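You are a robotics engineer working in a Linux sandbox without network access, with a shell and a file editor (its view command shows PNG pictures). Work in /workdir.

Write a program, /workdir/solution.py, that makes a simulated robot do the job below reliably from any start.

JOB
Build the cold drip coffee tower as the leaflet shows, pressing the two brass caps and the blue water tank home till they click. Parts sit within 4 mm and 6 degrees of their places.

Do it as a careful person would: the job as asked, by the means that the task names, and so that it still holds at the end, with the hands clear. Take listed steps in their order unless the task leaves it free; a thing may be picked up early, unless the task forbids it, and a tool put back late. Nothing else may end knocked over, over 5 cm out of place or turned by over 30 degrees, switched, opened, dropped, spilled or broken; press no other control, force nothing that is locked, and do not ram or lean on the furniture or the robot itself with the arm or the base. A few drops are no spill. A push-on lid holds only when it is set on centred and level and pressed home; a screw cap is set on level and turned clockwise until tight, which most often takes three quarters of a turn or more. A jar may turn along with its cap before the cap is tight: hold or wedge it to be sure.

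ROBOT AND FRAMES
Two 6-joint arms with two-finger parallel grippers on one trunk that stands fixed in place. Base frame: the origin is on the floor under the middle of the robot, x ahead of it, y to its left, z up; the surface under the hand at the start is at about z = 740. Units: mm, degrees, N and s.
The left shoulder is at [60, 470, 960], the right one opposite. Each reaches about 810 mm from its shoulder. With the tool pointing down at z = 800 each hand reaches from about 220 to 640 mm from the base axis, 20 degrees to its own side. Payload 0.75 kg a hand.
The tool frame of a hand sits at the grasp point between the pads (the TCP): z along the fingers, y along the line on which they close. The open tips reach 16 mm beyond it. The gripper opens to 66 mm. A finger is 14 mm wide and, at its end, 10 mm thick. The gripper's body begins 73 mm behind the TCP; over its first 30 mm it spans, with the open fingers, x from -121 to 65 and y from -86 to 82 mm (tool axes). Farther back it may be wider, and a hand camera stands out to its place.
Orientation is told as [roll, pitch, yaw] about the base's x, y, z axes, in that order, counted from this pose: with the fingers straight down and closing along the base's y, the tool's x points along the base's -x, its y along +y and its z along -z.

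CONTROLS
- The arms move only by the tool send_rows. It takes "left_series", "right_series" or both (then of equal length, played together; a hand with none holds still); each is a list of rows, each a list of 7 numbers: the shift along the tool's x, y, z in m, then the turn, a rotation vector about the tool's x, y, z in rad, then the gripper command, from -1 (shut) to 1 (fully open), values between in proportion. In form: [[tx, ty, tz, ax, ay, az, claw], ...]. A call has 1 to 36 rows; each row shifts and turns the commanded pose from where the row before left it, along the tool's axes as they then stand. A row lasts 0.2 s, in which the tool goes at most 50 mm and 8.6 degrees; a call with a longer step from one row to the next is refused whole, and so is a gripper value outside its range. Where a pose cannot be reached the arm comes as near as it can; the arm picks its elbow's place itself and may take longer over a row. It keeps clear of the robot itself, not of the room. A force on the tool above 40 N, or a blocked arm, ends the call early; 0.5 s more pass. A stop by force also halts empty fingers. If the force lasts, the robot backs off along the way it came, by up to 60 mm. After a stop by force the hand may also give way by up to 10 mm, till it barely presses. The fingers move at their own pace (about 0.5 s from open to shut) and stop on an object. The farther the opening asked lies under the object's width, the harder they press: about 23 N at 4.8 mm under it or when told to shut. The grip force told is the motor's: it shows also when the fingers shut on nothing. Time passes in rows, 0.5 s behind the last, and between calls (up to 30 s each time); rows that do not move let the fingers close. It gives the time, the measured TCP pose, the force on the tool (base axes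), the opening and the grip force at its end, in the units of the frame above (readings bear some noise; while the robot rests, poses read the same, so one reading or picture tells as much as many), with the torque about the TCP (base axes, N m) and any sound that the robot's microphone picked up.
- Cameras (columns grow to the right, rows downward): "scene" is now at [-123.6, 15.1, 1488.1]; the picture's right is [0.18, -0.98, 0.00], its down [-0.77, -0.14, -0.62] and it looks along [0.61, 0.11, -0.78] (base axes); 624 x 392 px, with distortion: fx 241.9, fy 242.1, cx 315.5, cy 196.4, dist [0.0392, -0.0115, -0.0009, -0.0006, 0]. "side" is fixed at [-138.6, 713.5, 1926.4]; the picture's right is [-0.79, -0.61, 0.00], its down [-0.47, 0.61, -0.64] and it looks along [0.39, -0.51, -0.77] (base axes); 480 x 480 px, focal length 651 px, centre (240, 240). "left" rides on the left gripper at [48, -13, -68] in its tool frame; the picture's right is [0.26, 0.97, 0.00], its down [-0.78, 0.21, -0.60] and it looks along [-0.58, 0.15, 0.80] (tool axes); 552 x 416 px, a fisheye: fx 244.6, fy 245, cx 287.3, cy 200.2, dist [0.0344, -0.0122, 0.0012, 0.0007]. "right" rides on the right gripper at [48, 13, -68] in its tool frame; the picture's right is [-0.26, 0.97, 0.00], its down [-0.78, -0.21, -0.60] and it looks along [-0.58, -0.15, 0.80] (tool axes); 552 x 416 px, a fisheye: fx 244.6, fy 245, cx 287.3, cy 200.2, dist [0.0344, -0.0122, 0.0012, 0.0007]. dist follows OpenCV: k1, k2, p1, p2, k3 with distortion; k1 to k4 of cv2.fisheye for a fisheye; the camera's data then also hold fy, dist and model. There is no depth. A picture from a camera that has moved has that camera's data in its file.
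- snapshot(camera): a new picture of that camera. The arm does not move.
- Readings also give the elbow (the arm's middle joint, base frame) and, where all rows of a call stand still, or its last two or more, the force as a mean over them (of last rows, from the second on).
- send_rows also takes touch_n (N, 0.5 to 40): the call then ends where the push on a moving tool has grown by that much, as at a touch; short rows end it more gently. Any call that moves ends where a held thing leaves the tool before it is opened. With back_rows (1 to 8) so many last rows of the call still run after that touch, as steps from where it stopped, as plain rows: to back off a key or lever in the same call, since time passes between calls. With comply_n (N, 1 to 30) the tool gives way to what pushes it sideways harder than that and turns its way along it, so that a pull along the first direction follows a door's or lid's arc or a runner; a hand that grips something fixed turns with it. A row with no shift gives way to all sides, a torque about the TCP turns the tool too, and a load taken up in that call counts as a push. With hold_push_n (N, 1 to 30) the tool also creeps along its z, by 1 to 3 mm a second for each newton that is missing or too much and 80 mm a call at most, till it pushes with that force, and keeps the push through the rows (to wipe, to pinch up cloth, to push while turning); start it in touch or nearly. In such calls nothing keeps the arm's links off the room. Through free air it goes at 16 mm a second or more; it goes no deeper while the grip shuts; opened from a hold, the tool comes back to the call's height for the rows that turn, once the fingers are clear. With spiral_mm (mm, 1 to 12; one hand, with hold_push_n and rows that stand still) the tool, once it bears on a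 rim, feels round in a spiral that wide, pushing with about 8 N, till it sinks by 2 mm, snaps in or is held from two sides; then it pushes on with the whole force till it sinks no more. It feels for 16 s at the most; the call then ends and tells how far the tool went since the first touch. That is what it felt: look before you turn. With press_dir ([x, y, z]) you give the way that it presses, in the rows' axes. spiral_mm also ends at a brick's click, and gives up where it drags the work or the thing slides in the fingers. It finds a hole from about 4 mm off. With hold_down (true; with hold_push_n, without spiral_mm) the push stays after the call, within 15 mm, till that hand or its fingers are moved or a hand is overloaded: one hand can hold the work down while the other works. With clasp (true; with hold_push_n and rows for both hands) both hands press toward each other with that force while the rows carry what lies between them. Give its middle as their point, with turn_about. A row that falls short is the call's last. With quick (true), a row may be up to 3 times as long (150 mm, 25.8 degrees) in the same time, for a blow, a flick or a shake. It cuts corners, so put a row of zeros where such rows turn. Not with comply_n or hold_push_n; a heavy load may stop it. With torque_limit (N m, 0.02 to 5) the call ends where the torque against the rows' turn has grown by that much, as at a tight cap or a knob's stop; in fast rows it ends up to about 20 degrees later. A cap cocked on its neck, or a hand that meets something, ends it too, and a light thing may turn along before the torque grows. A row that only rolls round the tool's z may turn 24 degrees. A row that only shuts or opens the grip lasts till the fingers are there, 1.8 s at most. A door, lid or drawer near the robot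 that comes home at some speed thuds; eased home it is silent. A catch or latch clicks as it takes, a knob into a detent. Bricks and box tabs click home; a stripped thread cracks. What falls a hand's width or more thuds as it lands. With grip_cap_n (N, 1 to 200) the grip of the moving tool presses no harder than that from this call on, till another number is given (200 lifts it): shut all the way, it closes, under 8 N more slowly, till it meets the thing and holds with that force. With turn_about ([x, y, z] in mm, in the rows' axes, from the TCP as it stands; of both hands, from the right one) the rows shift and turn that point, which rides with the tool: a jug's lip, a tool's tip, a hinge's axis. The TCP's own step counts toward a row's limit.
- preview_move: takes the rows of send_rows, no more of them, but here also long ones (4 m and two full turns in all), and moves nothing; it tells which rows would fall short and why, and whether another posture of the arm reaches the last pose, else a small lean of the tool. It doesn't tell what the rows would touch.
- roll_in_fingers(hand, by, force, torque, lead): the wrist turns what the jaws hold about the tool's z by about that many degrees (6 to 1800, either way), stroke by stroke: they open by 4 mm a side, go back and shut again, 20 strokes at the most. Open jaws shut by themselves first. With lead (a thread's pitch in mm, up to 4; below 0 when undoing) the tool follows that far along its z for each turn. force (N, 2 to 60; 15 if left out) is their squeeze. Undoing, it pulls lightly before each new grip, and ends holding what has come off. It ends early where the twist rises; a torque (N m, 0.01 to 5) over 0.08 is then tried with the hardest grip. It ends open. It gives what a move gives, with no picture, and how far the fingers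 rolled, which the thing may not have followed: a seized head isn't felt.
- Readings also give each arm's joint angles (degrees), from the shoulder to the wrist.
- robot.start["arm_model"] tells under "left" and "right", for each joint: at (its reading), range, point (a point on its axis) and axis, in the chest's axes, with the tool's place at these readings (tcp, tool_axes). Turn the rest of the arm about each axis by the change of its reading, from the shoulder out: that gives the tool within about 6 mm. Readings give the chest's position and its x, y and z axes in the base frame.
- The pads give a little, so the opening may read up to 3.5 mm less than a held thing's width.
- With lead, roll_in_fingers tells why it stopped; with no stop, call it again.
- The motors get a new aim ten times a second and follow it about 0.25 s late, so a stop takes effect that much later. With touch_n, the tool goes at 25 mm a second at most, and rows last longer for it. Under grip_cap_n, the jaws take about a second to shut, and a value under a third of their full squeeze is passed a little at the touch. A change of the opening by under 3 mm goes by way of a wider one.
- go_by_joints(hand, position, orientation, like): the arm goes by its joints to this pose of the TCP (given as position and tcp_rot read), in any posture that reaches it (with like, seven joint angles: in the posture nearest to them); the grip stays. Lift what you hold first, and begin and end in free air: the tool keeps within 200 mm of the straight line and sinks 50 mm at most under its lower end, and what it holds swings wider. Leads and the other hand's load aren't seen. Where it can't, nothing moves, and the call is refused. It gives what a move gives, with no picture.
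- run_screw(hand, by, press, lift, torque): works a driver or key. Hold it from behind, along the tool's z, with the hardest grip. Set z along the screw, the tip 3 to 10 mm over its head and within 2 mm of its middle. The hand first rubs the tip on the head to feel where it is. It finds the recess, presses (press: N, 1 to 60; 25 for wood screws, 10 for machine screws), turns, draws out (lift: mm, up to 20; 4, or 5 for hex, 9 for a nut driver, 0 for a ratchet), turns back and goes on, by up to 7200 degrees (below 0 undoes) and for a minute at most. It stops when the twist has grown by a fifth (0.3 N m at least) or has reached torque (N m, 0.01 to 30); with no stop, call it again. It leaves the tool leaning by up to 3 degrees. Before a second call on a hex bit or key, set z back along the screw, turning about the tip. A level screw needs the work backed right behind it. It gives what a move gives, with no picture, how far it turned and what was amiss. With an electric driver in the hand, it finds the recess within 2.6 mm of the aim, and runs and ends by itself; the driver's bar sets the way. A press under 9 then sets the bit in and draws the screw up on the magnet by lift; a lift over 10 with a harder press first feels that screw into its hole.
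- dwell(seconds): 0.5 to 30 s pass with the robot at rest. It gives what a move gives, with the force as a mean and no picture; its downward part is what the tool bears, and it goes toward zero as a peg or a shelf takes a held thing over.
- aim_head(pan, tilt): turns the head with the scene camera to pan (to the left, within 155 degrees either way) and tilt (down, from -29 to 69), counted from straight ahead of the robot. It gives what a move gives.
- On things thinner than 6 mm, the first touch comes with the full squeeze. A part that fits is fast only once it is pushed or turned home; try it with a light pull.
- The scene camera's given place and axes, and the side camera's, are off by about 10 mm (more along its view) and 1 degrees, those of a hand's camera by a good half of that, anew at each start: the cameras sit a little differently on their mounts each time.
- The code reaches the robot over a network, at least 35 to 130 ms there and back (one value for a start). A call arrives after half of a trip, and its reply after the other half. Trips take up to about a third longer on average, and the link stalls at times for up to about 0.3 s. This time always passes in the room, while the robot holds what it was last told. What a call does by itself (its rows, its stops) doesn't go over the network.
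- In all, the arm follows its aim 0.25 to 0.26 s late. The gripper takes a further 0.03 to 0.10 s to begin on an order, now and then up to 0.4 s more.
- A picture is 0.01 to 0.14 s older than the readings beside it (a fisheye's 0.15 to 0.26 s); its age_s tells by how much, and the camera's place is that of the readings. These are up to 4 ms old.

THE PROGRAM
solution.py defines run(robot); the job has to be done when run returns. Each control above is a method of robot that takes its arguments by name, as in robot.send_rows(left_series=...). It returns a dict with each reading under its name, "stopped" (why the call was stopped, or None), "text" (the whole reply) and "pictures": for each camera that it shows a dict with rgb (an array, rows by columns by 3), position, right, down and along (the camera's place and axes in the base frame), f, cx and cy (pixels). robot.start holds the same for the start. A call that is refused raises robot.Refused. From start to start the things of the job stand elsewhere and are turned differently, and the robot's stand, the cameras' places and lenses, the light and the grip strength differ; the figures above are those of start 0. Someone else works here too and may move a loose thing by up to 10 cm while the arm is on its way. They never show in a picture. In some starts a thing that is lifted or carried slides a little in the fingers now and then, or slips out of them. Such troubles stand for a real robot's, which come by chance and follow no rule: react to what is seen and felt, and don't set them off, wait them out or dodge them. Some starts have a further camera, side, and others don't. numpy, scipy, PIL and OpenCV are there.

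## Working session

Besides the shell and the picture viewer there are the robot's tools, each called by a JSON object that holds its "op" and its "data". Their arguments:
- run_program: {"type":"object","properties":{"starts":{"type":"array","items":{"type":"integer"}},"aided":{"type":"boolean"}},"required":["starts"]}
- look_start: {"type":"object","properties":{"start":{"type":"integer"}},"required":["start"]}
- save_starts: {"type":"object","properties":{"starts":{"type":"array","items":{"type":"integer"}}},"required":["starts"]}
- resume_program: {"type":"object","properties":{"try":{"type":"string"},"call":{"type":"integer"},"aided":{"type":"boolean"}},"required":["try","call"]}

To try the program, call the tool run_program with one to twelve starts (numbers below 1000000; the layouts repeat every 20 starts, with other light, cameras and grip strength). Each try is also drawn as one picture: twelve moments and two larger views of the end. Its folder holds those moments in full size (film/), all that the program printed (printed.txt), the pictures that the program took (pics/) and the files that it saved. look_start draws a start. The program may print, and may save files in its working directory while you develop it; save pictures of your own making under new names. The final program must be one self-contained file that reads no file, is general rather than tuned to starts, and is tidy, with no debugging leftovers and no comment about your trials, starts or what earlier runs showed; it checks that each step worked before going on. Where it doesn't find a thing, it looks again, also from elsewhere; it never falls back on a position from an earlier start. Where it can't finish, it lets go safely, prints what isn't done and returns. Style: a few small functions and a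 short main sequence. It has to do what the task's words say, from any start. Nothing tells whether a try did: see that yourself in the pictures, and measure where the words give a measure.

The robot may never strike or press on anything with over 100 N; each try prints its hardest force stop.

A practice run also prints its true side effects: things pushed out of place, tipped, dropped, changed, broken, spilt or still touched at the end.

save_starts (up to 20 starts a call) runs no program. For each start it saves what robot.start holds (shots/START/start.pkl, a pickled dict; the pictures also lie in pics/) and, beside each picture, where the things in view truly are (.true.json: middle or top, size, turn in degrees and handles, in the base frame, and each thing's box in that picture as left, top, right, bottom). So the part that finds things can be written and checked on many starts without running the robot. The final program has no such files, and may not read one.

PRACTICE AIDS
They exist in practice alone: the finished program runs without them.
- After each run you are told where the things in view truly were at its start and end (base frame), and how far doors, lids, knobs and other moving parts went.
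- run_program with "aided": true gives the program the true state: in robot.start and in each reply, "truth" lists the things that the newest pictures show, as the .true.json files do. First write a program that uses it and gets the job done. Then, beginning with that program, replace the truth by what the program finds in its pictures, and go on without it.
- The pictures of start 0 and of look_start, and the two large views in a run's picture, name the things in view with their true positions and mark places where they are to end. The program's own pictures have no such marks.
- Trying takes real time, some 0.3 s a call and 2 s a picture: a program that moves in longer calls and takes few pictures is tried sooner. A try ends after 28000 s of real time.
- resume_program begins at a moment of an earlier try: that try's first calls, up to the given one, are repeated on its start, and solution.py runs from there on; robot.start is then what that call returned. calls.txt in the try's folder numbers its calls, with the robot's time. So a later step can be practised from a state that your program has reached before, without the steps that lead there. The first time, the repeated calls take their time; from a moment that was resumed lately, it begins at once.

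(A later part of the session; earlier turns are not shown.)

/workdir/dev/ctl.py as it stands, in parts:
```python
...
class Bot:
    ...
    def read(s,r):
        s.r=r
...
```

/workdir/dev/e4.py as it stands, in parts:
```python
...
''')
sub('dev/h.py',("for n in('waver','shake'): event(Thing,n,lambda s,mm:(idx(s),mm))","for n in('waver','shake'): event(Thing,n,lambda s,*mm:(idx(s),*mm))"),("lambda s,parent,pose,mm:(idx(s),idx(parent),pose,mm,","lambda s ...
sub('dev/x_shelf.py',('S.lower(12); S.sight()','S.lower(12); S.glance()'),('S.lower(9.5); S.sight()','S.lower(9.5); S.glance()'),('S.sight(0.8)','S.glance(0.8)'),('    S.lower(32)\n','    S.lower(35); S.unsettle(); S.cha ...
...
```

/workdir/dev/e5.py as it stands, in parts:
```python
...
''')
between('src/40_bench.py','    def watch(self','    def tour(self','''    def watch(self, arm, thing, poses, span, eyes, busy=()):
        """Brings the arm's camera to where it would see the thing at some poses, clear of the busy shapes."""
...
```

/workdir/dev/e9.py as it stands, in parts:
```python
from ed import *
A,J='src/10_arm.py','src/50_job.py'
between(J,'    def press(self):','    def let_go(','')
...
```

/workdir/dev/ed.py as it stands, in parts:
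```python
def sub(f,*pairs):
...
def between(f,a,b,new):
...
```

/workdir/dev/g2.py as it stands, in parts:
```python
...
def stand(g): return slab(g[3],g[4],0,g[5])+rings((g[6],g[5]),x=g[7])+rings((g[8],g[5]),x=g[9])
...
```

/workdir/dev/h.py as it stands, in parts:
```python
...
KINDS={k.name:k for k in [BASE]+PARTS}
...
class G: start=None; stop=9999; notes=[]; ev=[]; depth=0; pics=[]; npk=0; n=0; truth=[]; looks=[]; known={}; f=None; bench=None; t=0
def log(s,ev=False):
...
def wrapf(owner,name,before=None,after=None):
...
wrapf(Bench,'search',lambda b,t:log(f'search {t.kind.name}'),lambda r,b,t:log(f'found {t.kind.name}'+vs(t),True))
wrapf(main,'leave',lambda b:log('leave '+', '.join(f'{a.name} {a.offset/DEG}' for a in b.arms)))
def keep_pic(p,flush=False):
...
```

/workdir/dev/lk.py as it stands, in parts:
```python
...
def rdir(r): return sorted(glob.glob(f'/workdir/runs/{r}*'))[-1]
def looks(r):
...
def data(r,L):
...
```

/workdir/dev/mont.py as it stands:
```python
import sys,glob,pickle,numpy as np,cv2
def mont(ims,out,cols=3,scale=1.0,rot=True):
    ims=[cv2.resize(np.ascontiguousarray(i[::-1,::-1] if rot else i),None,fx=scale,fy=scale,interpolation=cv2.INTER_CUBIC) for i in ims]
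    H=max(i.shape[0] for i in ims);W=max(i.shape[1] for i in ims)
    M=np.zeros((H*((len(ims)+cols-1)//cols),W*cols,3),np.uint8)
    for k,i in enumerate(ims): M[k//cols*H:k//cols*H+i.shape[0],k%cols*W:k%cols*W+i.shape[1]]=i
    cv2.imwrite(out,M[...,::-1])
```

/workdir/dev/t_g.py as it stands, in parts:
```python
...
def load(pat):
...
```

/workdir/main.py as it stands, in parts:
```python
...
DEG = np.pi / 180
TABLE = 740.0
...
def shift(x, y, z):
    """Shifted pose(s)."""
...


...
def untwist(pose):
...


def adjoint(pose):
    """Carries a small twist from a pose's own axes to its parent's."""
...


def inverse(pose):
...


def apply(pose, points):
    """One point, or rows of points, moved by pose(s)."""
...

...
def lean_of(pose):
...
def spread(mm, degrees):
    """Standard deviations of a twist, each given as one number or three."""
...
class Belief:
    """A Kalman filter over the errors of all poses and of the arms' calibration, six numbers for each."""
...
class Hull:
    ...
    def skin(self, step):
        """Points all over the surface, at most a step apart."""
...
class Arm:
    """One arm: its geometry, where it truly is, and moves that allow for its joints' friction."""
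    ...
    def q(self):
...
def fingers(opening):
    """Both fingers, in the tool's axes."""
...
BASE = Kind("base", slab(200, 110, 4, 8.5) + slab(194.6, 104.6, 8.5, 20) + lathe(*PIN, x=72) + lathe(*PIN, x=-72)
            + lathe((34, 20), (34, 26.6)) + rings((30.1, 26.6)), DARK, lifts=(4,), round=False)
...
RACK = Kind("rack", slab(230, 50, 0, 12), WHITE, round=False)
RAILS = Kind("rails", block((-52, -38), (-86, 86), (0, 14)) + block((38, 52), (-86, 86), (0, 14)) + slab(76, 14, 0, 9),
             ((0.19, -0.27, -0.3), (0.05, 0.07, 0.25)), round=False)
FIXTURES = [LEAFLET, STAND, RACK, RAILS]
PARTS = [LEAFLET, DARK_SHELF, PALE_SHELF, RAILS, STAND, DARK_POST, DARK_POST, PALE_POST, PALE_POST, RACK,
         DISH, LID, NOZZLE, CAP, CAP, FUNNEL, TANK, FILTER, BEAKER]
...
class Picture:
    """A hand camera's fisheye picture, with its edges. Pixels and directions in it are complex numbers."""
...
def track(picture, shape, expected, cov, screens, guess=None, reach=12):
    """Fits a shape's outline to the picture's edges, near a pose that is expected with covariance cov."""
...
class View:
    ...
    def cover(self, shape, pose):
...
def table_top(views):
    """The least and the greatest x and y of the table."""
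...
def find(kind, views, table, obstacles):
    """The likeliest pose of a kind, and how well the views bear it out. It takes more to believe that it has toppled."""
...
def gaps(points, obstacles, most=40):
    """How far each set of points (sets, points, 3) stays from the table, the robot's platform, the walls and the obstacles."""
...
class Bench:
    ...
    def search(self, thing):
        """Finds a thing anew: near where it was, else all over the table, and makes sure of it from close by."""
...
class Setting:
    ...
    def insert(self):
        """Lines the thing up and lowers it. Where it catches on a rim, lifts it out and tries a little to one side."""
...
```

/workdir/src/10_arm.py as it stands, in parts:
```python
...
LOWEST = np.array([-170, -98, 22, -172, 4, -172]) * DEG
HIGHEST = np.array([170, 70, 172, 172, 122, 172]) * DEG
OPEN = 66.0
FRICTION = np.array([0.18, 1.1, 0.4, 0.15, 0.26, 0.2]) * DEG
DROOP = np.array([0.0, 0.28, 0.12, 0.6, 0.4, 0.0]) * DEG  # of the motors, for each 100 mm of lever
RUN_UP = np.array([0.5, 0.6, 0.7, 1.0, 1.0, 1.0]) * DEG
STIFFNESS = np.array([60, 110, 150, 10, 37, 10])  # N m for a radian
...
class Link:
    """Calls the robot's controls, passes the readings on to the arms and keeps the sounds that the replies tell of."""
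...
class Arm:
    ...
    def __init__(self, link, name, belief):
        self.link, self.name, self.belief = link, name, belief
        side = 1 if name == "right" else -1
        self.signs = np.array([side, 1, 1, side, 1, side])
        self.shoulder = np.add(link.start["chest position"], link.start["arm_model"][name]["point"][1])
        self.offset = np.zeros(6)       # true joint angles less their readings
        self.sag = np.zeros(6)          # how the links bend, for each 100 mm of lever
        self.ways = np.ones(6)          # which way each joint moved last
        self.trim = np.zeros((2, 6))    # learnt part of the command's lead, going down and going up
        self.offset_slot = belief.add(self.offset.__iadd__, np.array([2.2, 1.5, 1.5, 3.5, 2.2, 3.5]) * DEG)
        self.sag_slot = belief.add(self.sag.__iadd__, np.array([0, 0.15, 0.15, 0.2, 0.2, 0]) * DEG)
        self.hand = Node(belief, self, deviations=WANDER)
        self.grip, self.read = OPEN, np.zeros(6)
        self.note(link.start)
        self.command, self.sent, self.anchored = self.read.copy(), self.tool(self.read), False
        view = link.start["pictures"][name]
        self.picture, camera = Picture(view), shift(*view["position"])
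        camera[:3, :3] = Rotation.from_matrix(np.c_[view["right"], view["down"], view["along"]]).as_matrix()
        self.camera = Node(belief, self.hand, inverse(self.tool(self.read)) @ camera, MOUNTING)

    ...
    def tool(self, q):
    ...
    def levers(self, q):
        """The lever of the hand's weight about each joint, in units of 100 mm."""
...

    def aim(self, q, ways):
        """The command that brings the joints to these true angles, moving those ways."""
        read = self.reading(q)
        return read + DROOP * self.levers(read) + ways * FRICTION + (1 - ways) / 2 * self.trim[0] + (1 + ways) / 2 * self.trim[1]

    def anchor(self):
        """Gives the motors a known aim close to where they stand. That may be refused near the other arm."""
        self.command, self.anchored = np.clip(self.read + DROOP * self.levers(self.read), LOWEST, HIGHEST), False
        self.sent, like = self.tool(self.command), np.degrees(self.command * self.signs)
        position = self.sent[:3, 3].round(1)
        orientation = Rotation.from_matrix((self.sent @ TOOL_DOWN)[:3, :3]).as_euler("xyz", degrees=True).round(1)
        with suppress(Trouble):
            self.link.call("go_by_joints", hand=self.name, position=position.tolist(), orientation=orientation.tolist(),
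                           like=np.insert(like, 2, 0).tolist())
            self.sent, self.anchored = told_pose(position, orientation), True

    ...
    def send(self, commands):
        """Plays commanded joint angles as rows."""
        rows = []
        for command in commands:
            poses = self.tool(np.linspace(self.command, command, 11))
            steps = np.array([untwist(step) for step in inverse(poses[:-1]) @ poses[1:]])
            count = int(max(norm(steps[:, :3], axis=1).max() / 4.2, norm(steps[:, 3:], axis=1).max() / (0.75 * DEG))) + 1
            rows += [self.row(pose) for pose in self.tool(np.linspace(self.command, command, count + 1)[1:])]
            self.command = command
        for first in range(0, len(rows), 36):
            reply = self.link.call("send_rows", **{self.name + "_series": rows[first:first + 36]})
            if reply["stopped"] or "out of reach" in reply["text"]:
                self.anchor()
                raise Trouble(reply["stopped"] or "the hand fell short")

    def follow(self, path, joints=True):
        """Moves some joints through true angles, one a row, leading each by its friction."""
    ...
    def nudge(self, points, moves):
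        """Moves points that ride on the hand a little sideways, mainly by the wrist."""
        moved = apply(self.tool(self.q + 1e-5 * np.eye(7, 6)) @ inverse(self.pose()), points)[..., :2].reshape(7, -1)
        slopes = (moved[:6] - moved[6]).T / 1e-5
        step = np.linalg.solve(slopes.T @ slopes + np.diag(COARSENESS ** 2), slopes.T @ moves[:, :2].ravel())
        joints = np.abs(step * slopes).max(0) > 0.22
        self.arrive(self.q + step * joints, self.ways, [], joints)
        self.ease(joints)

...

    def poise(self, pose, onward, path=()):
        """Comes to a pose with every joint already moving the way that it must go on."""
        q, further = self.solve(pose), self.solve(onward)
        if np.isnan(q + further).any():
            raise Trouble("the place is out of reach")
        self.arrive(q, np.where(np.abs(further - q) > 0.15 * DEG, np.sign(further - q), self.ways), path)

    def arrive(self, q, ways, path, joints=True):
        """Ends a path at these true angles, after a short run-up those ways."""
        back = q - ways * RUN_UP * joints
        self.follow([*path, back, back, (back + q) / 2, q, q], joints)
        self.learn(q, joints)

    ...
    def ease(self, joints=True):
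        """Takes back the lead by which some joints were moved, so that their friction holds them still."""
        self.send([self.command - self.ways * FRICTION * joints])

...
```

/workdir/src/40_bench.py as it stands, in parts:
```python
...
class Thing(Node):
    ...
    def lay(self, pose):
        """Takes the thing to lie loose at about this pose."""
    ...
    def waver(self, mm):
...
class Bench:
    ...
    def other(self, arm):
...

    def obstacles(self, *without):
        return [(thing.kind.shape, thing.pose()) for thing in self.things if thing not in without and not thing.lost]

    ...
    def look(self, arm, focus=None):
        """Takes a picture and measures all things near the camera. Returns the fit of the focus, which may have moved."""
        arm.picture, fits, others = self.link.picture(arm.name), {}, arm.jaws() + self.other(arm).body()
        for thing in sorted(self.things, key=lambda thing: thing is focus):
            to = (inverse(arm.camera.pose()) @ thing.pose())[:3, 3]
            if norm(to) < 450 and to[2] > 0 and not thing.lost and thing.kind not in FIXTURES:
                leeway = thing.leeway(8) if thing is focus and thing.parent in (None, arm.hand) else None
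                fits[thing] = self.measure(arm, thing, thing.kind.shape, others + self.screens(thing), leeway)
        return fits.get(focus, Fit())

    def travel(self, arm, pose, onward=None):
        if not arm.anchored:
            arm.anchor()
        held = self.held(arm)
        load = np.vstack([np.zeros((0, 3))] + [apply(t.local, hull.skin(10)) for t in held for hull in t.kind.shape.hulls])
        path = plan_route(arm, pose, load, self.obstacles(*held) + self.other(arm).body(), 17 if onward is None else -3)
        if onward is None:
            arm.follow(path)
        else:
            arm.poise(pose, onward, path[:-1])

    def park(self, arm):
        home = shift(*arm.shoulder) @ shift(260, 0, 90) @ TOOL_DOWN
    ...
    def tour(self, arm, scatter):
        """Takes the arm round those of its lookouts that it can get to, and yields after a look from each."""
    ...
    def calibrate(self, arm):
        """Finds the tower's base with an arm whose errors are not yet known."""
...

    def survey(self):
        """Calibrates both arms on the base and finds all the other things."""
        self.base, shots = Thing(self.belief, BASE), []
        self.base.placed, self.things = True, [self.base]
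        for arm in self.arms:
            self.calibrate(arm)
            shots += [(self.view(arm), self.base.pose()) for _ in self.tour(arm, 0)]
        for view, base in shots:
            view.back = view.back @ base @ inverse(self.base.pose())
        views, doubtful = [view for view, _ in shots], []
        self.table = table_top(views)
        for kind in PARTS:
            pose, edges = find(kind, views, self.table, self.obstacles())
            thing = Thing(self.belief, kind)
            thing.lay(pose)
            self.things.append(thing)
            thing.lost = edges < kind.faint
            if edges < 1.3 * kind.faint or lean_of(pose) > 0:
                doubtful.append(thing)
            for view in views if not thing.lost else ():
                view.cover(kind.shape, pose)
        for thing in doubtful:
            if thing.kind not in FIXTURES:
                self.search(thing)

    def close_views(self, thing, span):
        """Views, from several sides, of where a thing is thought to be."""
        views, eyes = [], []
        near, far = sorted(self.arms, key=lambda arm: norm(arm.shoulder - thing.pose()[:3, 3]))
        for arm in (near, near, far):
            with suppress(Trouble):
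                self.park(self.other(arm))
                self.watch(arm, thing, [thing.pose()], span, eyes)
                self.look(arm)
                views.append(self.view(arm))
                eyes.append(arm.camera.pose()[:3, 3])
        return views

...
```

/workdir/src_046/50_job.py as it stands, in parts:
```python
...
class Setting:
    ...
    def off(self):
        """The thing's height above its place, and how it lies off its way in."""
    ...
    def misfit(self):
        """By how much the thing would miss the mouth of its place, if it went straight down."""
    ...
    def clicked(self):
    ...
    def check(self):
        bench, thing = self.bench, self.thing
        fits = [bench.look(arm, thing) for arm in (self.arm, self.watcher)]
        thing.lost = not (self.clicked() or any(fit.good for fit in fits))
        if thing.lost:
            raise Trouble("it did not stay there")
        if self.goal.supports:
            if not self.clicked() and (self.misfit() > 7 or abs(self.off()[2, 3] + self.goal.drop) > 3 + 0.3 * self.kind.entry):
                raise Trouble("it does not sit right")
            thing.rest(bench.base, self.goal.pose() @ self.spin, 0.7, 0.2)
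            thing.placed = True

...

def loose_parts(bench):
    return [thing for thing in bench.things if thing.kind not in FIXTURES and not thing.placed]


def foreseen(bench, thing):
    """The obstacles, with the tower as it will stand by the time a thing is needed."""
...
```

```bash
cd /workdir/runs/046_start335; ls | head -30; sed -n 1,6p calls.txt | cut -c1-300; wc calls.txt; cd /workdir/dev; export OPENBLAS_NUM_THREADS=1; cat > t_lead5.py <<'E'
"steps in the offset between the sent pose and the real command"
from lk import *
np.set_printoptions(precision=1,suppress=True,linewidth=200)
OUT=pickle.load(open('/tmp/lead.pkl','rb'))
E=pickle.load(open(rdir('046_start335')+'/events.pkl','rb'))
class Rb: start=E['start']
arms={n:Arm(Link(Rb),n,Belief()) for n in('left','right')}
DR=np.array([0,.31,.09,.8,.43,0])*DEG; F0=np.array([.19,.23,.44,.16,.25,.24])*DEG; F1=np.array([0,.2,0,0,0,0])*DEG
for r,n,R in OUT:
    arm=arms[n]; q,cmd,ways,lev,mv,x=R.transpose(1,0,2)
    k=np.flatnonzero((mv*ways>.8*DEG)[:,1:3].all(1))
    d=np.array([arm.tool(cmd[i]-DR*lev[i]-ways[i]*(F0+F1*abs(lev[i])))[:3,3]-arm.tool(q[i])[:3,3] for i in k])
    big=[i for i in k[norm(d,axis=1)>15]]
    med=np.array([np.median(d[max(j-4,0):j+5],0) for j in range(len(k))])
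    if norm(med,axis=1).max()>3.5 or big: print(r[:3],r[-3:]+n[0],'max drift %.1f at'%norm(med,axis=1).max(),k[norm(med,axis=1).argmax()],'long calls',[(int(i),np.int32(cmd[i]/DEG).tolist()) for i in big][:3])
E
python3 t_lead5.py | cut -c1-220
```

```text
calls.txt
ck151_darkshelf.pkl
ck182_funnel.pkl
ck209_filter.pkl
ck224_enterfilter.pkl
ck240_dish.pkl
ck268_palepost.pkl
ck300_palepost.pkl
ck355_paleshelf.pkl
ck401_enterpaleshelf.pkl
ck40_beaker.pkl
ck434_cap.pkl
ck446_entercap.pkl
ck483_cap.pkl
ck518_entercap.pkl
ck533_nozzle.pkl
ck568_tank.pkl
ck582_entertank.pkl
ck606_lid.pkl
ck72_darkpost.pkl
ck97_darkpost.pkl
detail.txt
events.pkl
film
film.png
log.pkl
pics
printed.txt
shots0.pkl
shots1.pkl
1 1.0 s go_by_joints
2 4.8 s send_rows
3 5.6 s go_by_joints
4 8.6 s send_rows
5 8.7 s snapshot
6 10.4 s send_rows
  687  2748 14839 calls.txt
040 278l max drift 2.5 at 102 long calls [(53, [5, 47, 74, -31, 97, 148]), (105, [-80, 37, 51, 47, 85, -79])]
040 278r max drift 1.8 at 42 long calls [(50, [58, 57, 49, 36, 32, -50])]
040 280l max drift 2.6 at 125 long calls [(119, [-81, 37, 72, 67, 76, -106])]
040 281r max drift 1.6 at 5 long calls [(132, [57, 28, 55, 3, 64, -2])]
040 284r max drift 2.8 at 213 long calls [(12, [-1, -10, 124, 1, 65, -158]), (198, [18, 31, 69, 66, 93, 71]), (210, [60, 61, 48, -2, 19, 2])]
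040 286r max drift 3.0 at 272 long calls [(12, [50, 3, 114, -10, 73, 153]), (261, [69, 39, 57, -70, 84, -76]), (270, [0, -20, 110, 0, 86, 3])]
040 289l max drift 1.8 at 43 long calls [(20, [-8, 49, 77, -39, 96, 145])]
040 290l max drift 2.2 at 114 long calls [(51, [-29, 53, 47, -55, 84, 100]), (108, [-30, 53, 46, -77, 87, 100])]
040 291r max drift 2.1 at 123 long calls [(122, [63, 58, 45, -10, 56, 29])]
040 294l max drift 2.0 at 110 long calls [(51, [-88, 52, 51, 66, 95, -107])]
040 294r max drift 4.8 at 335 long calls [(232, [89, 39, 74, -76, 97, 114])]
042 302l max drift 1.6 at 36 long calls [(50, [-1, -20, 112, 5, 86, -2])]
042 302r max drift 1.4 at 138 long calls [(138, [66, 52, 57, -35, 68, 99])]
042 306r max drift 1.2 at 127 long calls [(12, [44, 6, 112, -8, 74, 158]), (117, [70, 33, 68, -74, 74, -74])]
042 307l max drift 2.1 at 35 long calls [(107, [-29, 54, 65, -63, 40, 97])]
042 308l max drift 1.8 at 136 long calls [(16, [-78, 21, 100, 37, 69, -115]), (79, [-47, 49, 70, 36, 79, -125])]
042 308r max drift 1.6 at 79 long calls [(124, [49, 31, 54, 0, 74, -2]), (147, [57, 27, 102, -4, 47, -115])]
042 312l max drift 1.4 at 111 long calls [(50, [-21, 43, 56, -50, 87, 102]), (109, [-18, 43, 49, -61, 96, 98])]
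042 312r max drift 8.6 at 108 long calls [(43, [75, 45, 61, -22, 41, 41])]
042 313l max drift 1.7 at 200 long calls [(111, [-1, 54, 57, -43, 94, 125]), (114, [-38, 21, 115, 38, 27, 107]), (189, [-82, 44, 54, 26, 67, -67])]
042 313r max drift 5.7 at 108 long calls [(113, [70, -18, 146, -37, 25, 58])]
042 314l max drift 1.6 at 141 long calls [(58, [-86, 50, 56, 67, 93, -108]), (135, [-25, 40, 67, -73, 77, 106]), (143, [-26, 38, 71, -81, 91, 112])]
042 314r max drift 1.5 at 34 long calls [(175, [29, 44, 71, -1, 51, 0])]
042 315l max drift 1.1 at 72 long calls [(94, [-80, 41, 71, 94, 64, -112])]
042 315r max drift 1.6 at 167 long calls [(161, [84, 36, 80, -43, 83, 123]), (167, [83, 36, 80, -43, 83, 123])]
042 316l max drift 4.2 at 178 long calls [(18, [-65, -8, 140, 47, 35, -93]), (21, [-75, 0, 131, 41, 55, -117]), (148, [-91, 45, 63, 74, 99, -115])]
042 319l max drift 2.2 at 88 long calls [(41, [1, -20, 111, -2, 86, 1])]
042 319r max drift 1.3 at 82 long calls [(110, [27, 46, 68, 3, 44, -13])]
046 320r max drift 1.9 at 170 long calls [(150, [68, 40, 56, -72, 94, -71]), (168, [0, -20, 111, -1, 89, 3])]
046 321l max drift 1.4 at 2 long calls [(13, [-22, 58, 57, -69, 98, 119]), (112, [-82, 4, 136, 103, 65, -144])]
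046 321r max drift 1.9 at 172 long calls [(30, [83, 55, 45, -47, 78, 94]), (151, [57, 25, 61, 4, 58, -2])]
046 322l max drift 2.3 at 59 long calls [(68, [-44, 53, 57, 43, 100, -132]), (144, [-19, 42, 52, -53, 77, 86])]
046 322r max drift 2.0 at 146 long calls [(158, [43, 36, 50, -2, 54, 5])]
046 323l max drift 2.4 at 121 long calls [(107, [0, -20, 109, 0, 87, -1]), (118, [-31, 46, 51, -82, 75, 95])]
046 324l max drift 2.0 at 117 long calls [(12, [-97, 56, 42, 58, 48, -77]), (13, [0, -20, 111, -1, 86, 1]), (14, [-27, 49, 53, -22, 101, 142])]
046 324r max drift 2.2 at 169 long calls [(141, [59, 43, 74, 0, 54, -8]), (220, [60, 61, 48, -3, 18, 3])]
046 325r max drift 1.0 at 1 long calls [(47, [-4, 3, 125, 39, 24, -60])]
046 326r max drift 1.9 at 94 long calls [(76, [23, 58, 38, 91, 94, -95]), (96, [70, 33, 68, -72, 74, -75]), (103, [0, -20, 111, 0, 86, 2])]
046 333l max drift 1.2 at 61 long calls [(22, [5, 0, 138, -55, 37, 108])]
046 334l max drift 6.3 at 116 long calls [(2, [-48, 44, 36, 0, 98, -3]), (48, [-89, 52, 53, 66, 95, -108])]
046 335l max drift 8.1 at 122 long calls [(92, [-71, 49, 57, 38, 28, -46]), (93, [-2, -19, 111, 3, 85, 0]), (100, [-76, 58, 42, 9, 19, -6])]
046 338l max drift 1.8 at 63 long calls [(15, [-61, 27, 96, 23, 81, -139]), (56, [-62, 6, 125, 47, 28, -74]), (124, [-83, 36, 62, 59, 81, -91])]
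046 338r max drift 2.9 at 147 long calls [(12, [46, 8, 111, -9, 73, 157]), (100, [43, 33, 54, -1, 62, 3]), (112, [49, 33, 50, -8, 85, -130])]
```

```bash
cd /workdir/dev; export OPENBLAS_NUM_THREADS=1; cat fe.py; python3 fe.py 040 042 046 | cut -c1-200 | tail -42; cat > t_ck.py <<'E'
import re,glob,sys,numpy as np,collections
np.set_printoptions(precision=1,suppress=True,linewidth=200)
S=collections.defaultdict(list)
for p in sys.argv[1:]:
  for d in sorted(glob.glob(f'/workdir/runs/{p}*/detail.txt')):
    L=[l for l in open(d) if ' check ' in l]
    for l in L[1::2]:
        m=re.search(r'check . j\S+ (.*?) (-?[\d.]+)/\d+ .*lean ([\d.]+)/(\d+).*off \[(.*?)\] mis (\S+)',l)
        if m: o=np.array(m[5].split(),float); S[m[1]].append((float(m[2]),float(m[3]),float(m[4]),np.hypot(*o[:2]),o[2],float(m[6])))
for k,v in S.items(): v=np.array(v); print(f'{k:11}',len(v),'min sup %.2f'%v[:,0].min(),'lean top3',np.sort(v[:,1])[-3:],'true',np.sort(v[:,2])[-3:],'lat',np.sort(v[:,3])[-3:],'z',v[:,4].min(),v[:,4].max(),'mis',np.sort(v[:,5])[-3:])
E
python3 t_ck.py 040 042 046
```

```text
"fe.py RUNS: final errors of the parts, from the base's axis and from what they rest on (last truth seen)"
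import sys,glob,pickle,numpy as np
from collections import defaultdict
def kname(n):
    w=n.split()
    if w[1]=='tower' and w[0] in('dark','pale'): return w[0]+' '+w[2]
    return 'filter' if 'filter' in n else w[-1]
PAR={'beaker':'base','dark shelf':'base','funnel':'dark shelf','filter':'funnel','dish':'funnel','pale shelf':'base','nozzle':'pale shelf','tank':'nozzle','lid':'tank'}
A,B,T=defaultdict(list),defaultdict(list),defaultdict(list)
for d in sorted(sum((glob.glob(f'/workdir/runs/{p}*') for p in sys.argv[1].split(',')),[])):
    last={}
    for l in pickle.load(open(d+'/log.pkl','rb')):
        for t in l['truth']: last[kname(t['name'])]=t
    if last['lid']['centre'][2]<1000: continue
    for k,p in PAR.items():
        c=np.array(last[k]['centre'][:2]); A[k].append(np.linalg.norm(c-last['base']['centre'][:2])); B[k].append(np.linalg.norm(c-last[p]['centre'][:2])); T[k].append(last[k]['tilt'])
for k in PAR: print(f'{k:11} n{len(A[k])} from base mean {np.mean(A[k]):.1f} top',np.sort(A[k])[-4:].round(1),f'from parent mean {np.mean(B[k]):.1f} top',np.sort(B[k])[-4:].round(1),'tilt max',max(T[k]))
beaker      n10 from base mean 1.0 top [1.  1.4 1.4 2. ] from parent mean 1.0 top [1.  1.4 1.4 2. ] tilt max 0
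dark shelf  n10 from base mean 0.6 top [1. 1. 1. 1.] from parent mean 0.6 top [1. 1. 1. 1.] tilt max 0
funnel      n10 from base mean 1.1 top [1.  1.4 1.4 2. ] from parent mean 1.0 top [1.  1.4 1.4 1.4] tilt max 0
filter      n10 from base mean 1.2 top [1.4 1.4 2.  2.2] from parent mean 1.1 top [1.4 1.4 1.4 2. ] tilt max 0
dish        n10 from base mean 1.3 top [1.4 1.4 2.  3. ] from parent mean 0.9 top [1.  1.4 1.4 1.4] tilt max 0
pale shelf  n10 from base mean 0.8 top [1.  1.  1.4 1.4] from parent mean 0.8 top [1.  1.  1.4 1.4] tilt max 0
nozzle      n10 from base mean 1.2 top [1.4 1.4 2.  2.2] from parent mean 0.6 top [1. 1. 1. 1.] tilt max 0
tank        n10 from base mean 1.2 top [1.4 1.4 2.  2.2] from parent mean 0.0 top [0. 0. 0. 0.] tilt max 0
lid         n10 from base mean 1.7 top [2.  2.  2.2 3.2] from parent mean 0.8 top [1.4 1.4 1.4 2. ] tilt max 0
beaker      33 min sup 0.19 lean top3 [1.  1.  1.3] true [0. 0. 0.] lat [2.  2.1 3.3] z -1.2 1.3 mis [2.  2.  3.3]
dark post   76 min sup 0.59 lean top3 [1.5 1.7 1.7] true [0. 0. 0.] lat [2.6 4.2 6.1] z -0.9 0.9 mis [3.  4.2 6.6]
dark shelf  33 min sup 0.63 lean top3 [0.4 0.5 0.5] true [0. 0. 0.] lat [1.6 1.9 2.3] z -1.1 0.4 mis [1.8 1.9 2.5]
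funnel      33 min sup 0.34 lean top3 [1.2 1.4 1.5] true [0. 0. 0.] lat [2.7 3.1 3.2] z -2.9 0.5 mis [2.9 3.1 3.2]
filter      37 min sup 0.41 lean top3 [1.4 1.6 1.8] true [0. 0. 0.] lat [2.2 2.2 2.6] z -20.6 0.4 mis [2.2 2.3 2.7]
dish        37 min sup 0.26 lean top3 [1.2 1.3 2.2] true [0. 0. 0.] lat [2.9 3.3 5.2] z -1.6 0.4 mis [2.9 4.6 5.2]
pale post   72 min sup 0.43 lean top3 [1.5 1.7 1.7] true [0. 0. 0.] lat [2.2 2.3 2.5] z -1.8 0.5 mis [2.3 2.5 2.9]
pale shelf  32 min sup 0.67 lean top3 [0.6 0.7 0.8] true [0. 0. 0.] lat [1.6 1.8 1.8] z -0.9 0.5 mis [1.9 1.9 2. ]
cap         68 min sup 0.17 lean top3 [1.3 1.3 2.4] true [0. 0. 0.] lat [2.5 3.3 3.4] z -5.5 1.4 mis [2.5 3.4 3.4]
tank        33 min sup 0.41 lean top3 [0.8 0.9 1.1] true [0. 0. 0.] lat [1.7 1.9 1.9] z -0.9 0.5 mis [1.7 1.9 1.9]
nozzle      33 min sup 0.51 lean top3 [0.9 1.1 1.6] true [0. 0. 0.] lat [2.  2.2 2.3] z -0.8 0.8 mis [2.2 2.3 2.4]
lid         33 min sup 0.56 lean top3 [1.4 1.6 2.6] true [0. 0. 8.] lat [1.6 2.2 2.3] z -1.2 2.0 mis [1.6 2.2 3.9]
```

```bash
cd /workdir; cat > /tmp/e2.py <<'E'
import sys; sys.path.insert(0,'/workdir/dev')
from ed import *
sub('src/10_arm.py',
("""FRICTION = np.array([0.18, 1.1, 0.4, 0.15, 0.26, 0.2]) * DEG
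DROOP = np.array([0.0, 0.28, 0.12, 0.6, 0.4, 0.0]) * DEG  # of the motors, for each 100 mm of lever
""","""FRICTION = np.array([0.18, 0.23, 0.42, 0.15, 0.26, 0.2]) * DEG
BINDING = np.array([0.0, 0.2, 0.0, 0.0, 0.0, 0.0]) * DEG  # further friction, for each 100 mm of lever
DROOP = np.array([0.0, 0.31, 0.1, 0.7, 0.42, 0.0]) * DEG  # of the motors, for each 100 mm of lever
"""),
("""    def aim(self, q, ways):
""","""    def friction(self, q):
        return FRICTION + BINDING * np.abs(self.levers(q))

    def aim(self, q, ways):
"""),
("""        return read + DROOP * self.levers(read) + ways * FRICTION + (1 - ways) / 2 * self.trim[0] + (1 + ways) / 2 * self.trim[1]
""","""        trim = (1 - ways) / 2 * self.trim[0] + (1 + ways) / 2 * self.trim[1]
        return read + DROOP * self.levers(read) + ways * self.friction(read) + trim
"""),
("self.send([self.command - self.ways * FRICTION * joints])","self.send([self.command - self.ways * self.friction(self.read) * joints])"),
("""        self.command, self.sent, self.anchored = self.read.copy(), self.tool(self.read), False
""","""        self.start_over()
"""),
("""                self.anchor()
                raise""","""                self.start_over()
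                self.anchor()
                raise"""))
between('src/10_arm.py',"    def anchor(self):","        position = self.sent[:3, 3]",'''    def start_over(self):
        """Takes the motors' aim to be where they stand."""
        self.command, self.anchored = np.clip(self.read + DROOP * self.levers(self.read), LOWEST, HIGHEST), False
        self.sent = self.tool(self.command)

    def anchor(self):
        """Tells the motors their aim outright, as rows only add to it. That may be refused near the other arm."""
        like = np.degrees(self.command * self.signs)
''')
sub('src/40_bench.py',
("""        if onward is None:
            arm.follow(path)
        else:
            arm.poise(pose, onward, path[:-1])
""","""        arm.follow(path)
        if onward is not None:
            arm.anchor()
            arm.poise(pose, onward)
"""),
("thing.parent in (None, arm.hand) else None","thing.parent is not self.other(arm).hand else None"))
sub('src/10_arm.py',
("def poise(self, pose, onward, path=()):","def poise(self, pose, onward):"),
("np.sign(further - q), self.ways), path)","np.sign(further - q), self.ways))"),
("""    def arrive(self, q, ways, path, joints=True):
        \"\"\"Ends a path at these true angles, after a short run-up those ways.\"\"\"""","""    def arrive(self, q, ways, joints=True):
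        \"\"\"Comes to these true angles after a short run-up those ways.\"\"\""""),
("self.follow([*path, back, back,","self.follow([back, back,"),
("self.ways, [], joints)","self.ways, joints)"))
E
python3 /tmp/e2.py; grep -n "anchor" src/*.py; cat dev/rp.py | head -60; cat dev/d5.py
```

```text
src/10_arm.py:162:        self.command, self.anchored = np.clip(self.read + DROOP * self.levers(self.read), LOWEST, HIGHEST), False
src/10_arm.py:165:    def anchor(self):
src/10_arm.py:173:            self.sent, self.anchored = told_pose(position, orientation), True
src/10_arm.py:194:                self.anchor()
src/40_bench.py:105:        if not arm.anchored:
src/40_bench.py:106:            arm.anchor()
src/40_bench.py:112:            arm.anchor()
"passive replay of a run's events with the present estimator"
from lk import *
import time
def kname(n):
    w=n.split()
    if w[1]=='tower' and w[0] in('dark','pale'): return w[0]+' '+w[2]
    return 'filter' if 'filter' in n else w[-1]
def cam_of(d):
    c=shift(*d['position']); c[:3,:3]=Rotation.from_matrix(np.c_[d['right'],d['down'],d['along']]).as_matrix(); return c
class FakeLink:
    def __init__(s,start): s.start=start; s.arms=[]; s.model=start['arm_model']; s.pic=None
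    def call(s,c,**k): return s.start
    def picture(s,h): return Picture(s.pic or s.start['pictures'][h])
def err(th,truth):
    c=apply(th.pose(),[0,0,th.kind.height/2]); T=[t for t in truth if kname(t['name'])==th.kind.name]
    if not T: return None,None
    t=min(T,key=lambda t:norm(t['centre']-c)); return c-t['centre'],t
def replay(r,on_look,stop=None):
    E=pickle.load(open(rdir(r)+'/events.pkl','rb')); LL=looks(r); main.Link=lambda robot:FakeLink(E['start']); b=Bench(None); A={a.name:a for a in b.arms}; T={}
    mount={h:inverse(A[h].tool(A[h].read))@cam_of(E['start']['pictures'][h]) for h in A}; old=int(r[:3])<=23
    def thing(i,k=None):
        if i in A: return A[i].hand
        if i is None: return None
        if i not in T: T[i]=Thing(b.belief,BASE if not T else PARTS[len(T)-1]); b.things.append(T[i]); b.base=b.things[0]
        return T[i]
    for e in E['ev']:
        k=e[0]
        if k=='note': a=A[e[1]]; a.ways=e[3]; a.command=e[4]; a.grip=e[5]; a.note(e[2]); a.last=e[2]
        elif k=='look':
            _,h,f,n,st=e; a=A[h]; d=b.link.pic=data(r,n)
            if stop and n>=stop: break
            for i,_,lost,placed in st: t=thing(i); t.lost,t.placed=lost,placed
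            before=(a.camera.pose(),thing(f).pose() if f else None); fit=b.look(a,thing(f)); on_look(b,a,thing(f),fit,LL[n],before)
        elif k=='measure':
            if e[3] is not None: a=A[e[1]]; b.measure(a,thing(e[2]),BASE.shape,a.jaws(),guess=a.camera.pose()@e[3],reach=3)
        elif k in('waver','shake','loosen'): getattr(thing(e[1]),k)(e[2])
        elif k=='grasp': thing(e[1]).grasp(A[e[2]])
        elif k=='lay': thing(e[1]).lay(shift(*(b.base.pose()-e[3])[:2,3],0)@e[2])
        elif k=='put': thing(e[1]).put(thing(e[2]),e[3])
        elif k=='rest':
            _,i,p,pose,mm,was,base=e; t=thing(i)
            if mm>1: new=t.pose(); new[2,3]=pose[2,3]
            else:
                step=[s for s in STEPS if s[0] is t.kind and abs(s[3]-(inverse(base)@pose)[0,3])<30][0]; new=Site(b,*step).pose(); new=new@turn(2,0 if t.kind.round else np.pi*(new[:3,0]@pose[:3,0]<0))
            t.rest(thing(p),new,mm)
    return b
def stats(r,verbose=False,stop=None):
    rows=[]
    def on(b,a,f,fit,L,before):
        if f is None: return
        e,t=err(f,L['truth'])
        if e is None: return
        held=f.parent is not None and not isinstance(f.parent,Thing); own=f.parent is a.hand; ref=np.zeros(3)
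        near=held and norm((f.pose()-b.base.pose())[:2,3])<80
        if near or f.parent is b.base:
            S=[x for x in b.things if x.placed and x is not f and x.kind is [s[2] for s in STEPS if s[0] is f.kind][0]]; S=sorted(S,key=lambda x:norm((x.pose()-f.pose())[:2,3]))[:1 if f.kind.round else 2]
            es=[err(x,L['truth'])[0] for x in S]
            if es and all(x is not None for x in es): ref=np.mean(es,0)*[1,1,0]
            else: return
        j=untwist(inverse(before[0])@a.camera.pose())
"false candidates"
from d1 import *
def prep(n):
    f=f'../v/prep{n}.pkl'; d=load(n)
    if not os.path.exists(f):
        b=Bench(Fake(d['start']))
        def tour(arm,scatter):
            for i in [5,6,7,3,4,2,1,0]:
                i+=8*(arm.name=='right'); goto(b,d['shots'][i]); b.look(arm); b.i=i; yield
        b.tour=tour; b.base=Thing(b.belief,BASE); b.things=[b.base]; out={}
        for arm in b.arms:
            b.calibrate(arm)
            for _ in tour(arm,0): out[b.i]=(arm.camera.pose(),arm.hand.pose(),b.base.pose())
        B=b.base.pose(); pickle.dump(([(B@inverse(out[i][2])@out[i][0],B@inverse(out[i][2])@out[i][1]) for i in range(16)],B),open(f,'wb'))
    cams,B=pickle.load(open(f,'rb'))
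    return d,[View(Picture(s['data']),c,[(fingers(s['opening']),h),(BASE.shape,B)]) for s,(c,h) in zip(d['shots'],cams)],B
if __name__=='__main__':
  for n in map(int,sys.argv[1:]):
    d,views,B=prep(n); found=[(BASE,B)]; T=table_top(views); obs=lambda:[(k.shape,p) for k,p in found]; line=f'{n} {T[0]} {T[1]}'; off=apply(B,[0,0,19])-[t for t in d['truth'] if 'base' in t['name']][0]['centre']
    for k in PARTS:
        pose,e=find(k,views,T,obs()); found.append((k,pose)); s=(f'BAD {(inverse((found[2][1]+found[3][1]@max(spins(BASE),key=lambda s:(found[3][1]@s)[:3,0]@found[2][1][:3,0]))/2)@pose)[:2,[1,3]].ravel()}' if k is RAILS else '') if k in FIXTURES else err(d,k,shift(*-off)@pose)
        line+=f' {k.name[0]}{k.name[-3:]}:{e:.2f}'+(f'({s})' if 'BAD' in s or (s and not s.endswith('0/0')) or 'tilt 1' in s else '')
        for v in views: v.cover(k.shape,pose)
    print(line); line='    false'
    for k in []:
        if k in FIXTURES: continue
        pose,e=find(k,views,T,obs()); c=apply(pose,k.middle); o=min(found,key=lambda f:norm(apply(f[1],f[0].middle)-c))
        line+=f' {k.name[0]}{k.name[-3:]}:{e:.2f}'
        if e>.3: line+=f'(c{likeness(k,pose[None],views,0)[1,0]:.2f} {c.round()} t{round(lean_of(pose)/DEG)} {o[0].name} {round(norm(apply(o[1],o[0].middle)-c))})'
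    print(line,flush=True)
import resource; print('cpu',time.process_time(),'mem',resource.getrusage(0).ru_maxrss//1000)
```

```bash
cd /workdir; cat > /tmp/e3.py <<'E'
import sys; sys.path.insert(0,'/workdir/dev')
from ed import *
between('src/40_bench.py',"    def survey(self):","    def close_views(",'''    def list_things(self, views):
        """Finds each thing in the views. Returns those that need a closer look."""
        doubtful = []
        for kind in PARTS:
            pose, edges = find(kind, views, self.table, self.obstacles())
            thing = Thing(self.belief, kind)
            thing.lay(pose)
            self.things.append(thing)
            thing.lost = edges < kind.faint
            if kind not in FIXTURES and (edges < 1.3 * kind.faint or lean_of(pose) > 0):
                doubtful.append(thing)
            for view in views if not thing.lost else ():
                view.cover(kind.shape, pose)
        return doubtful

    def set_on_holders(self):
        """Raises each post or shelf that seems to stand inside the rack or the rails."""
        holders = self.obstacles(*(thing for thing in self.things if thing.kind not in (RACK, RAILS)))
        for thing in self.loose_parts():
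            pose = thing.pose()
            if lean_of(pose) == 0 and gaps(apply(pose, thing.kind.shape.hulls[0].skin(5))[None], holders) < -3:
                thing.local[2, 3] = TABLE + max(thing.kind.lifts)

    def survey(self):
        """Calibrates both arms on the base, finds all the other things, and goes round once more to measure them."""
        self.base, shots = Thing(self.belief, BASE), []
        self.base.placed, self.things = True, [self.base]
        for arm in self.arms:
            self.calibrate(arm)
            shots += [(self.view(arm), self.base.pose()) for _ in self.tour(arm, 0)]
        for view, base in shots:
            view.back = view.back @ base @ inverse(self.base.pose())
        views = [view for view, _ in shots]
        self.table = table_top(views)
        doubtful = self.list_things(views)
        self.set_on_holders()
        for thing in self.loose_parts():
            thing.waver(4)
        for arm in reversed(self.arms):
            list(self.tour(arm, 0))
        for thing in doubtful:
            pose, lost = thing.pose(), thing.lost
            try:
                self.search(thing)
            except Trouble:
                thing.lay(pose)
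                thing.lost = lost

''')
sub('src/40_bench.py',("""    def obstacles(self, *without):""","""    def loose_parts(self):
        return [thing for thing in self.things if thing.kind not in FIXTURES and not thing.placed]

    def obstacles(self, *without):"""))
sub('src/50_job.py',("""def loose_parts(bench):
    return [thing for thing in bench.things if thing.kind not in FIXTURES and not thing.placed]


""",""),("loose_parts(bench)","bench.loose_parts()"),
("""            if not self.clicked() and (self.misfit() > 7 or abs(self.off()[2, 3] + self.goal.drop) > 3 + 0.3 * self.kind.entry):
""","""            askew = self.misfit() > 7 or lean_of(thing.pose()) > 4 * DEG
            if not self.clicked() and (askew or abs(self.off()[2, 3] + self.goal.drop) > 3 + 0.3 * self.kind.entry):
"""))
sub('dev/h.py',("wrapf(main,'leave',","""def errors(b,tag):
    def e(t): c=apply(t.pose(),[0,0,t.kind.height/2]); return min((c-p for p in G.known.get(t.kind.name,[c*9])),key=norm)
    e0=e(b.base)*[1,1,0]; E=np.array([norm(e(t)-e0) for t in b.loose_parts()]); log(f'{tag} base {e0} errors {E.round().astype(int)}',E.max()>15 and tag=='SURVEY')
wrapf(Bench,'set_on_holders',lambda b:errors(b,'FOUND'),lambda r,b:errors(b,'RAISED'))
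wrapf(Bench,'survey',None,lambda r,b:errors(b,'SURVEY'))
wrapf(main,'leave',"""))
E
python3 /tmp/e3.py; python3 build.py; cd dev; export OPENBLAS_NUM_THREADS=1; cat > t_w.py <<'E'
"wide check on logged check looks"
from lk import *
from rp import kname
import collections
S=collections.defaultdict(list)
for d in sorted(sum((glob.glob(f'/workdir/runs/{p}*') for p in sys.argv[1].split(',')),[])):
    r=d.split('/')[-1]
    for L in looks(r):
        if L['fn']!='check': continue
        k,p=L['things'][L['focus']][:2]; K=KINDS[k]; back=inverse(L['cam']); pic=Picture(data(r,L))
        sc=[(fingers(L['opening']),back@L['hand'])]+[(KINDS[t[0]].shape,back@t[1]) for j,t in enumerate(L['things']) if j!=L['focus'] and not t[5] and not KINDS[t[0]].clear]
        about=adjoint(inverse(p)@p@shift(*K.middle)); cov=np.diag(spread(1,.7)**2); lee=about*spread(1,(1.2,1.2,0 if K.round else .4))*8
        if p[2,3]<TABLE+5: continue
        f=track(pic,K.shape,back@p,cov,sc,None,15)
        if f.support<.8:
            w=track(pic,K.shape,back@p,cov+lee@lee.T,sc,reach=50)
            if w.support>max(f.support+.1,.48) and w.evidence>1.2*f.evidence+5:
                u=untwist(inverse(p)@L['cam']@w.pose); print(r,L['i'],L['h'][0],k,'%.2f/%d -> %.2f/%d'%(f.support,f.count,w.support,w.count),u[:3],'lean %.1f'%(lean_of(L['cam']@w.pose)/DEG))
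E
python3 t_w.py 046,042
```

```text
042_start306 193 l cap 0.46/49 -> 0.63/58 [ 1.2  3.8 -1.6] lean 5.0
046_start322 145 l dish 0.48/174 -> 0.60/225 [ 0.4 -0.3 -1.1] lean 2.6
046_start335 269 l lid 0.62/277 -> 0.79/282 [ 0.5 -0.6  2.3] lean 7.4
046_start335 270 r lid 0.54/191 -> 0.67/184 [ 0.3 -2.6  1.2] lean 8.0
```

```bash
cd /workdir
cat solution.py
```

```text
import sys; sys.path[:0]=['/workdir/dev','/workdir']
from h import run,G
G.stop=1400
```

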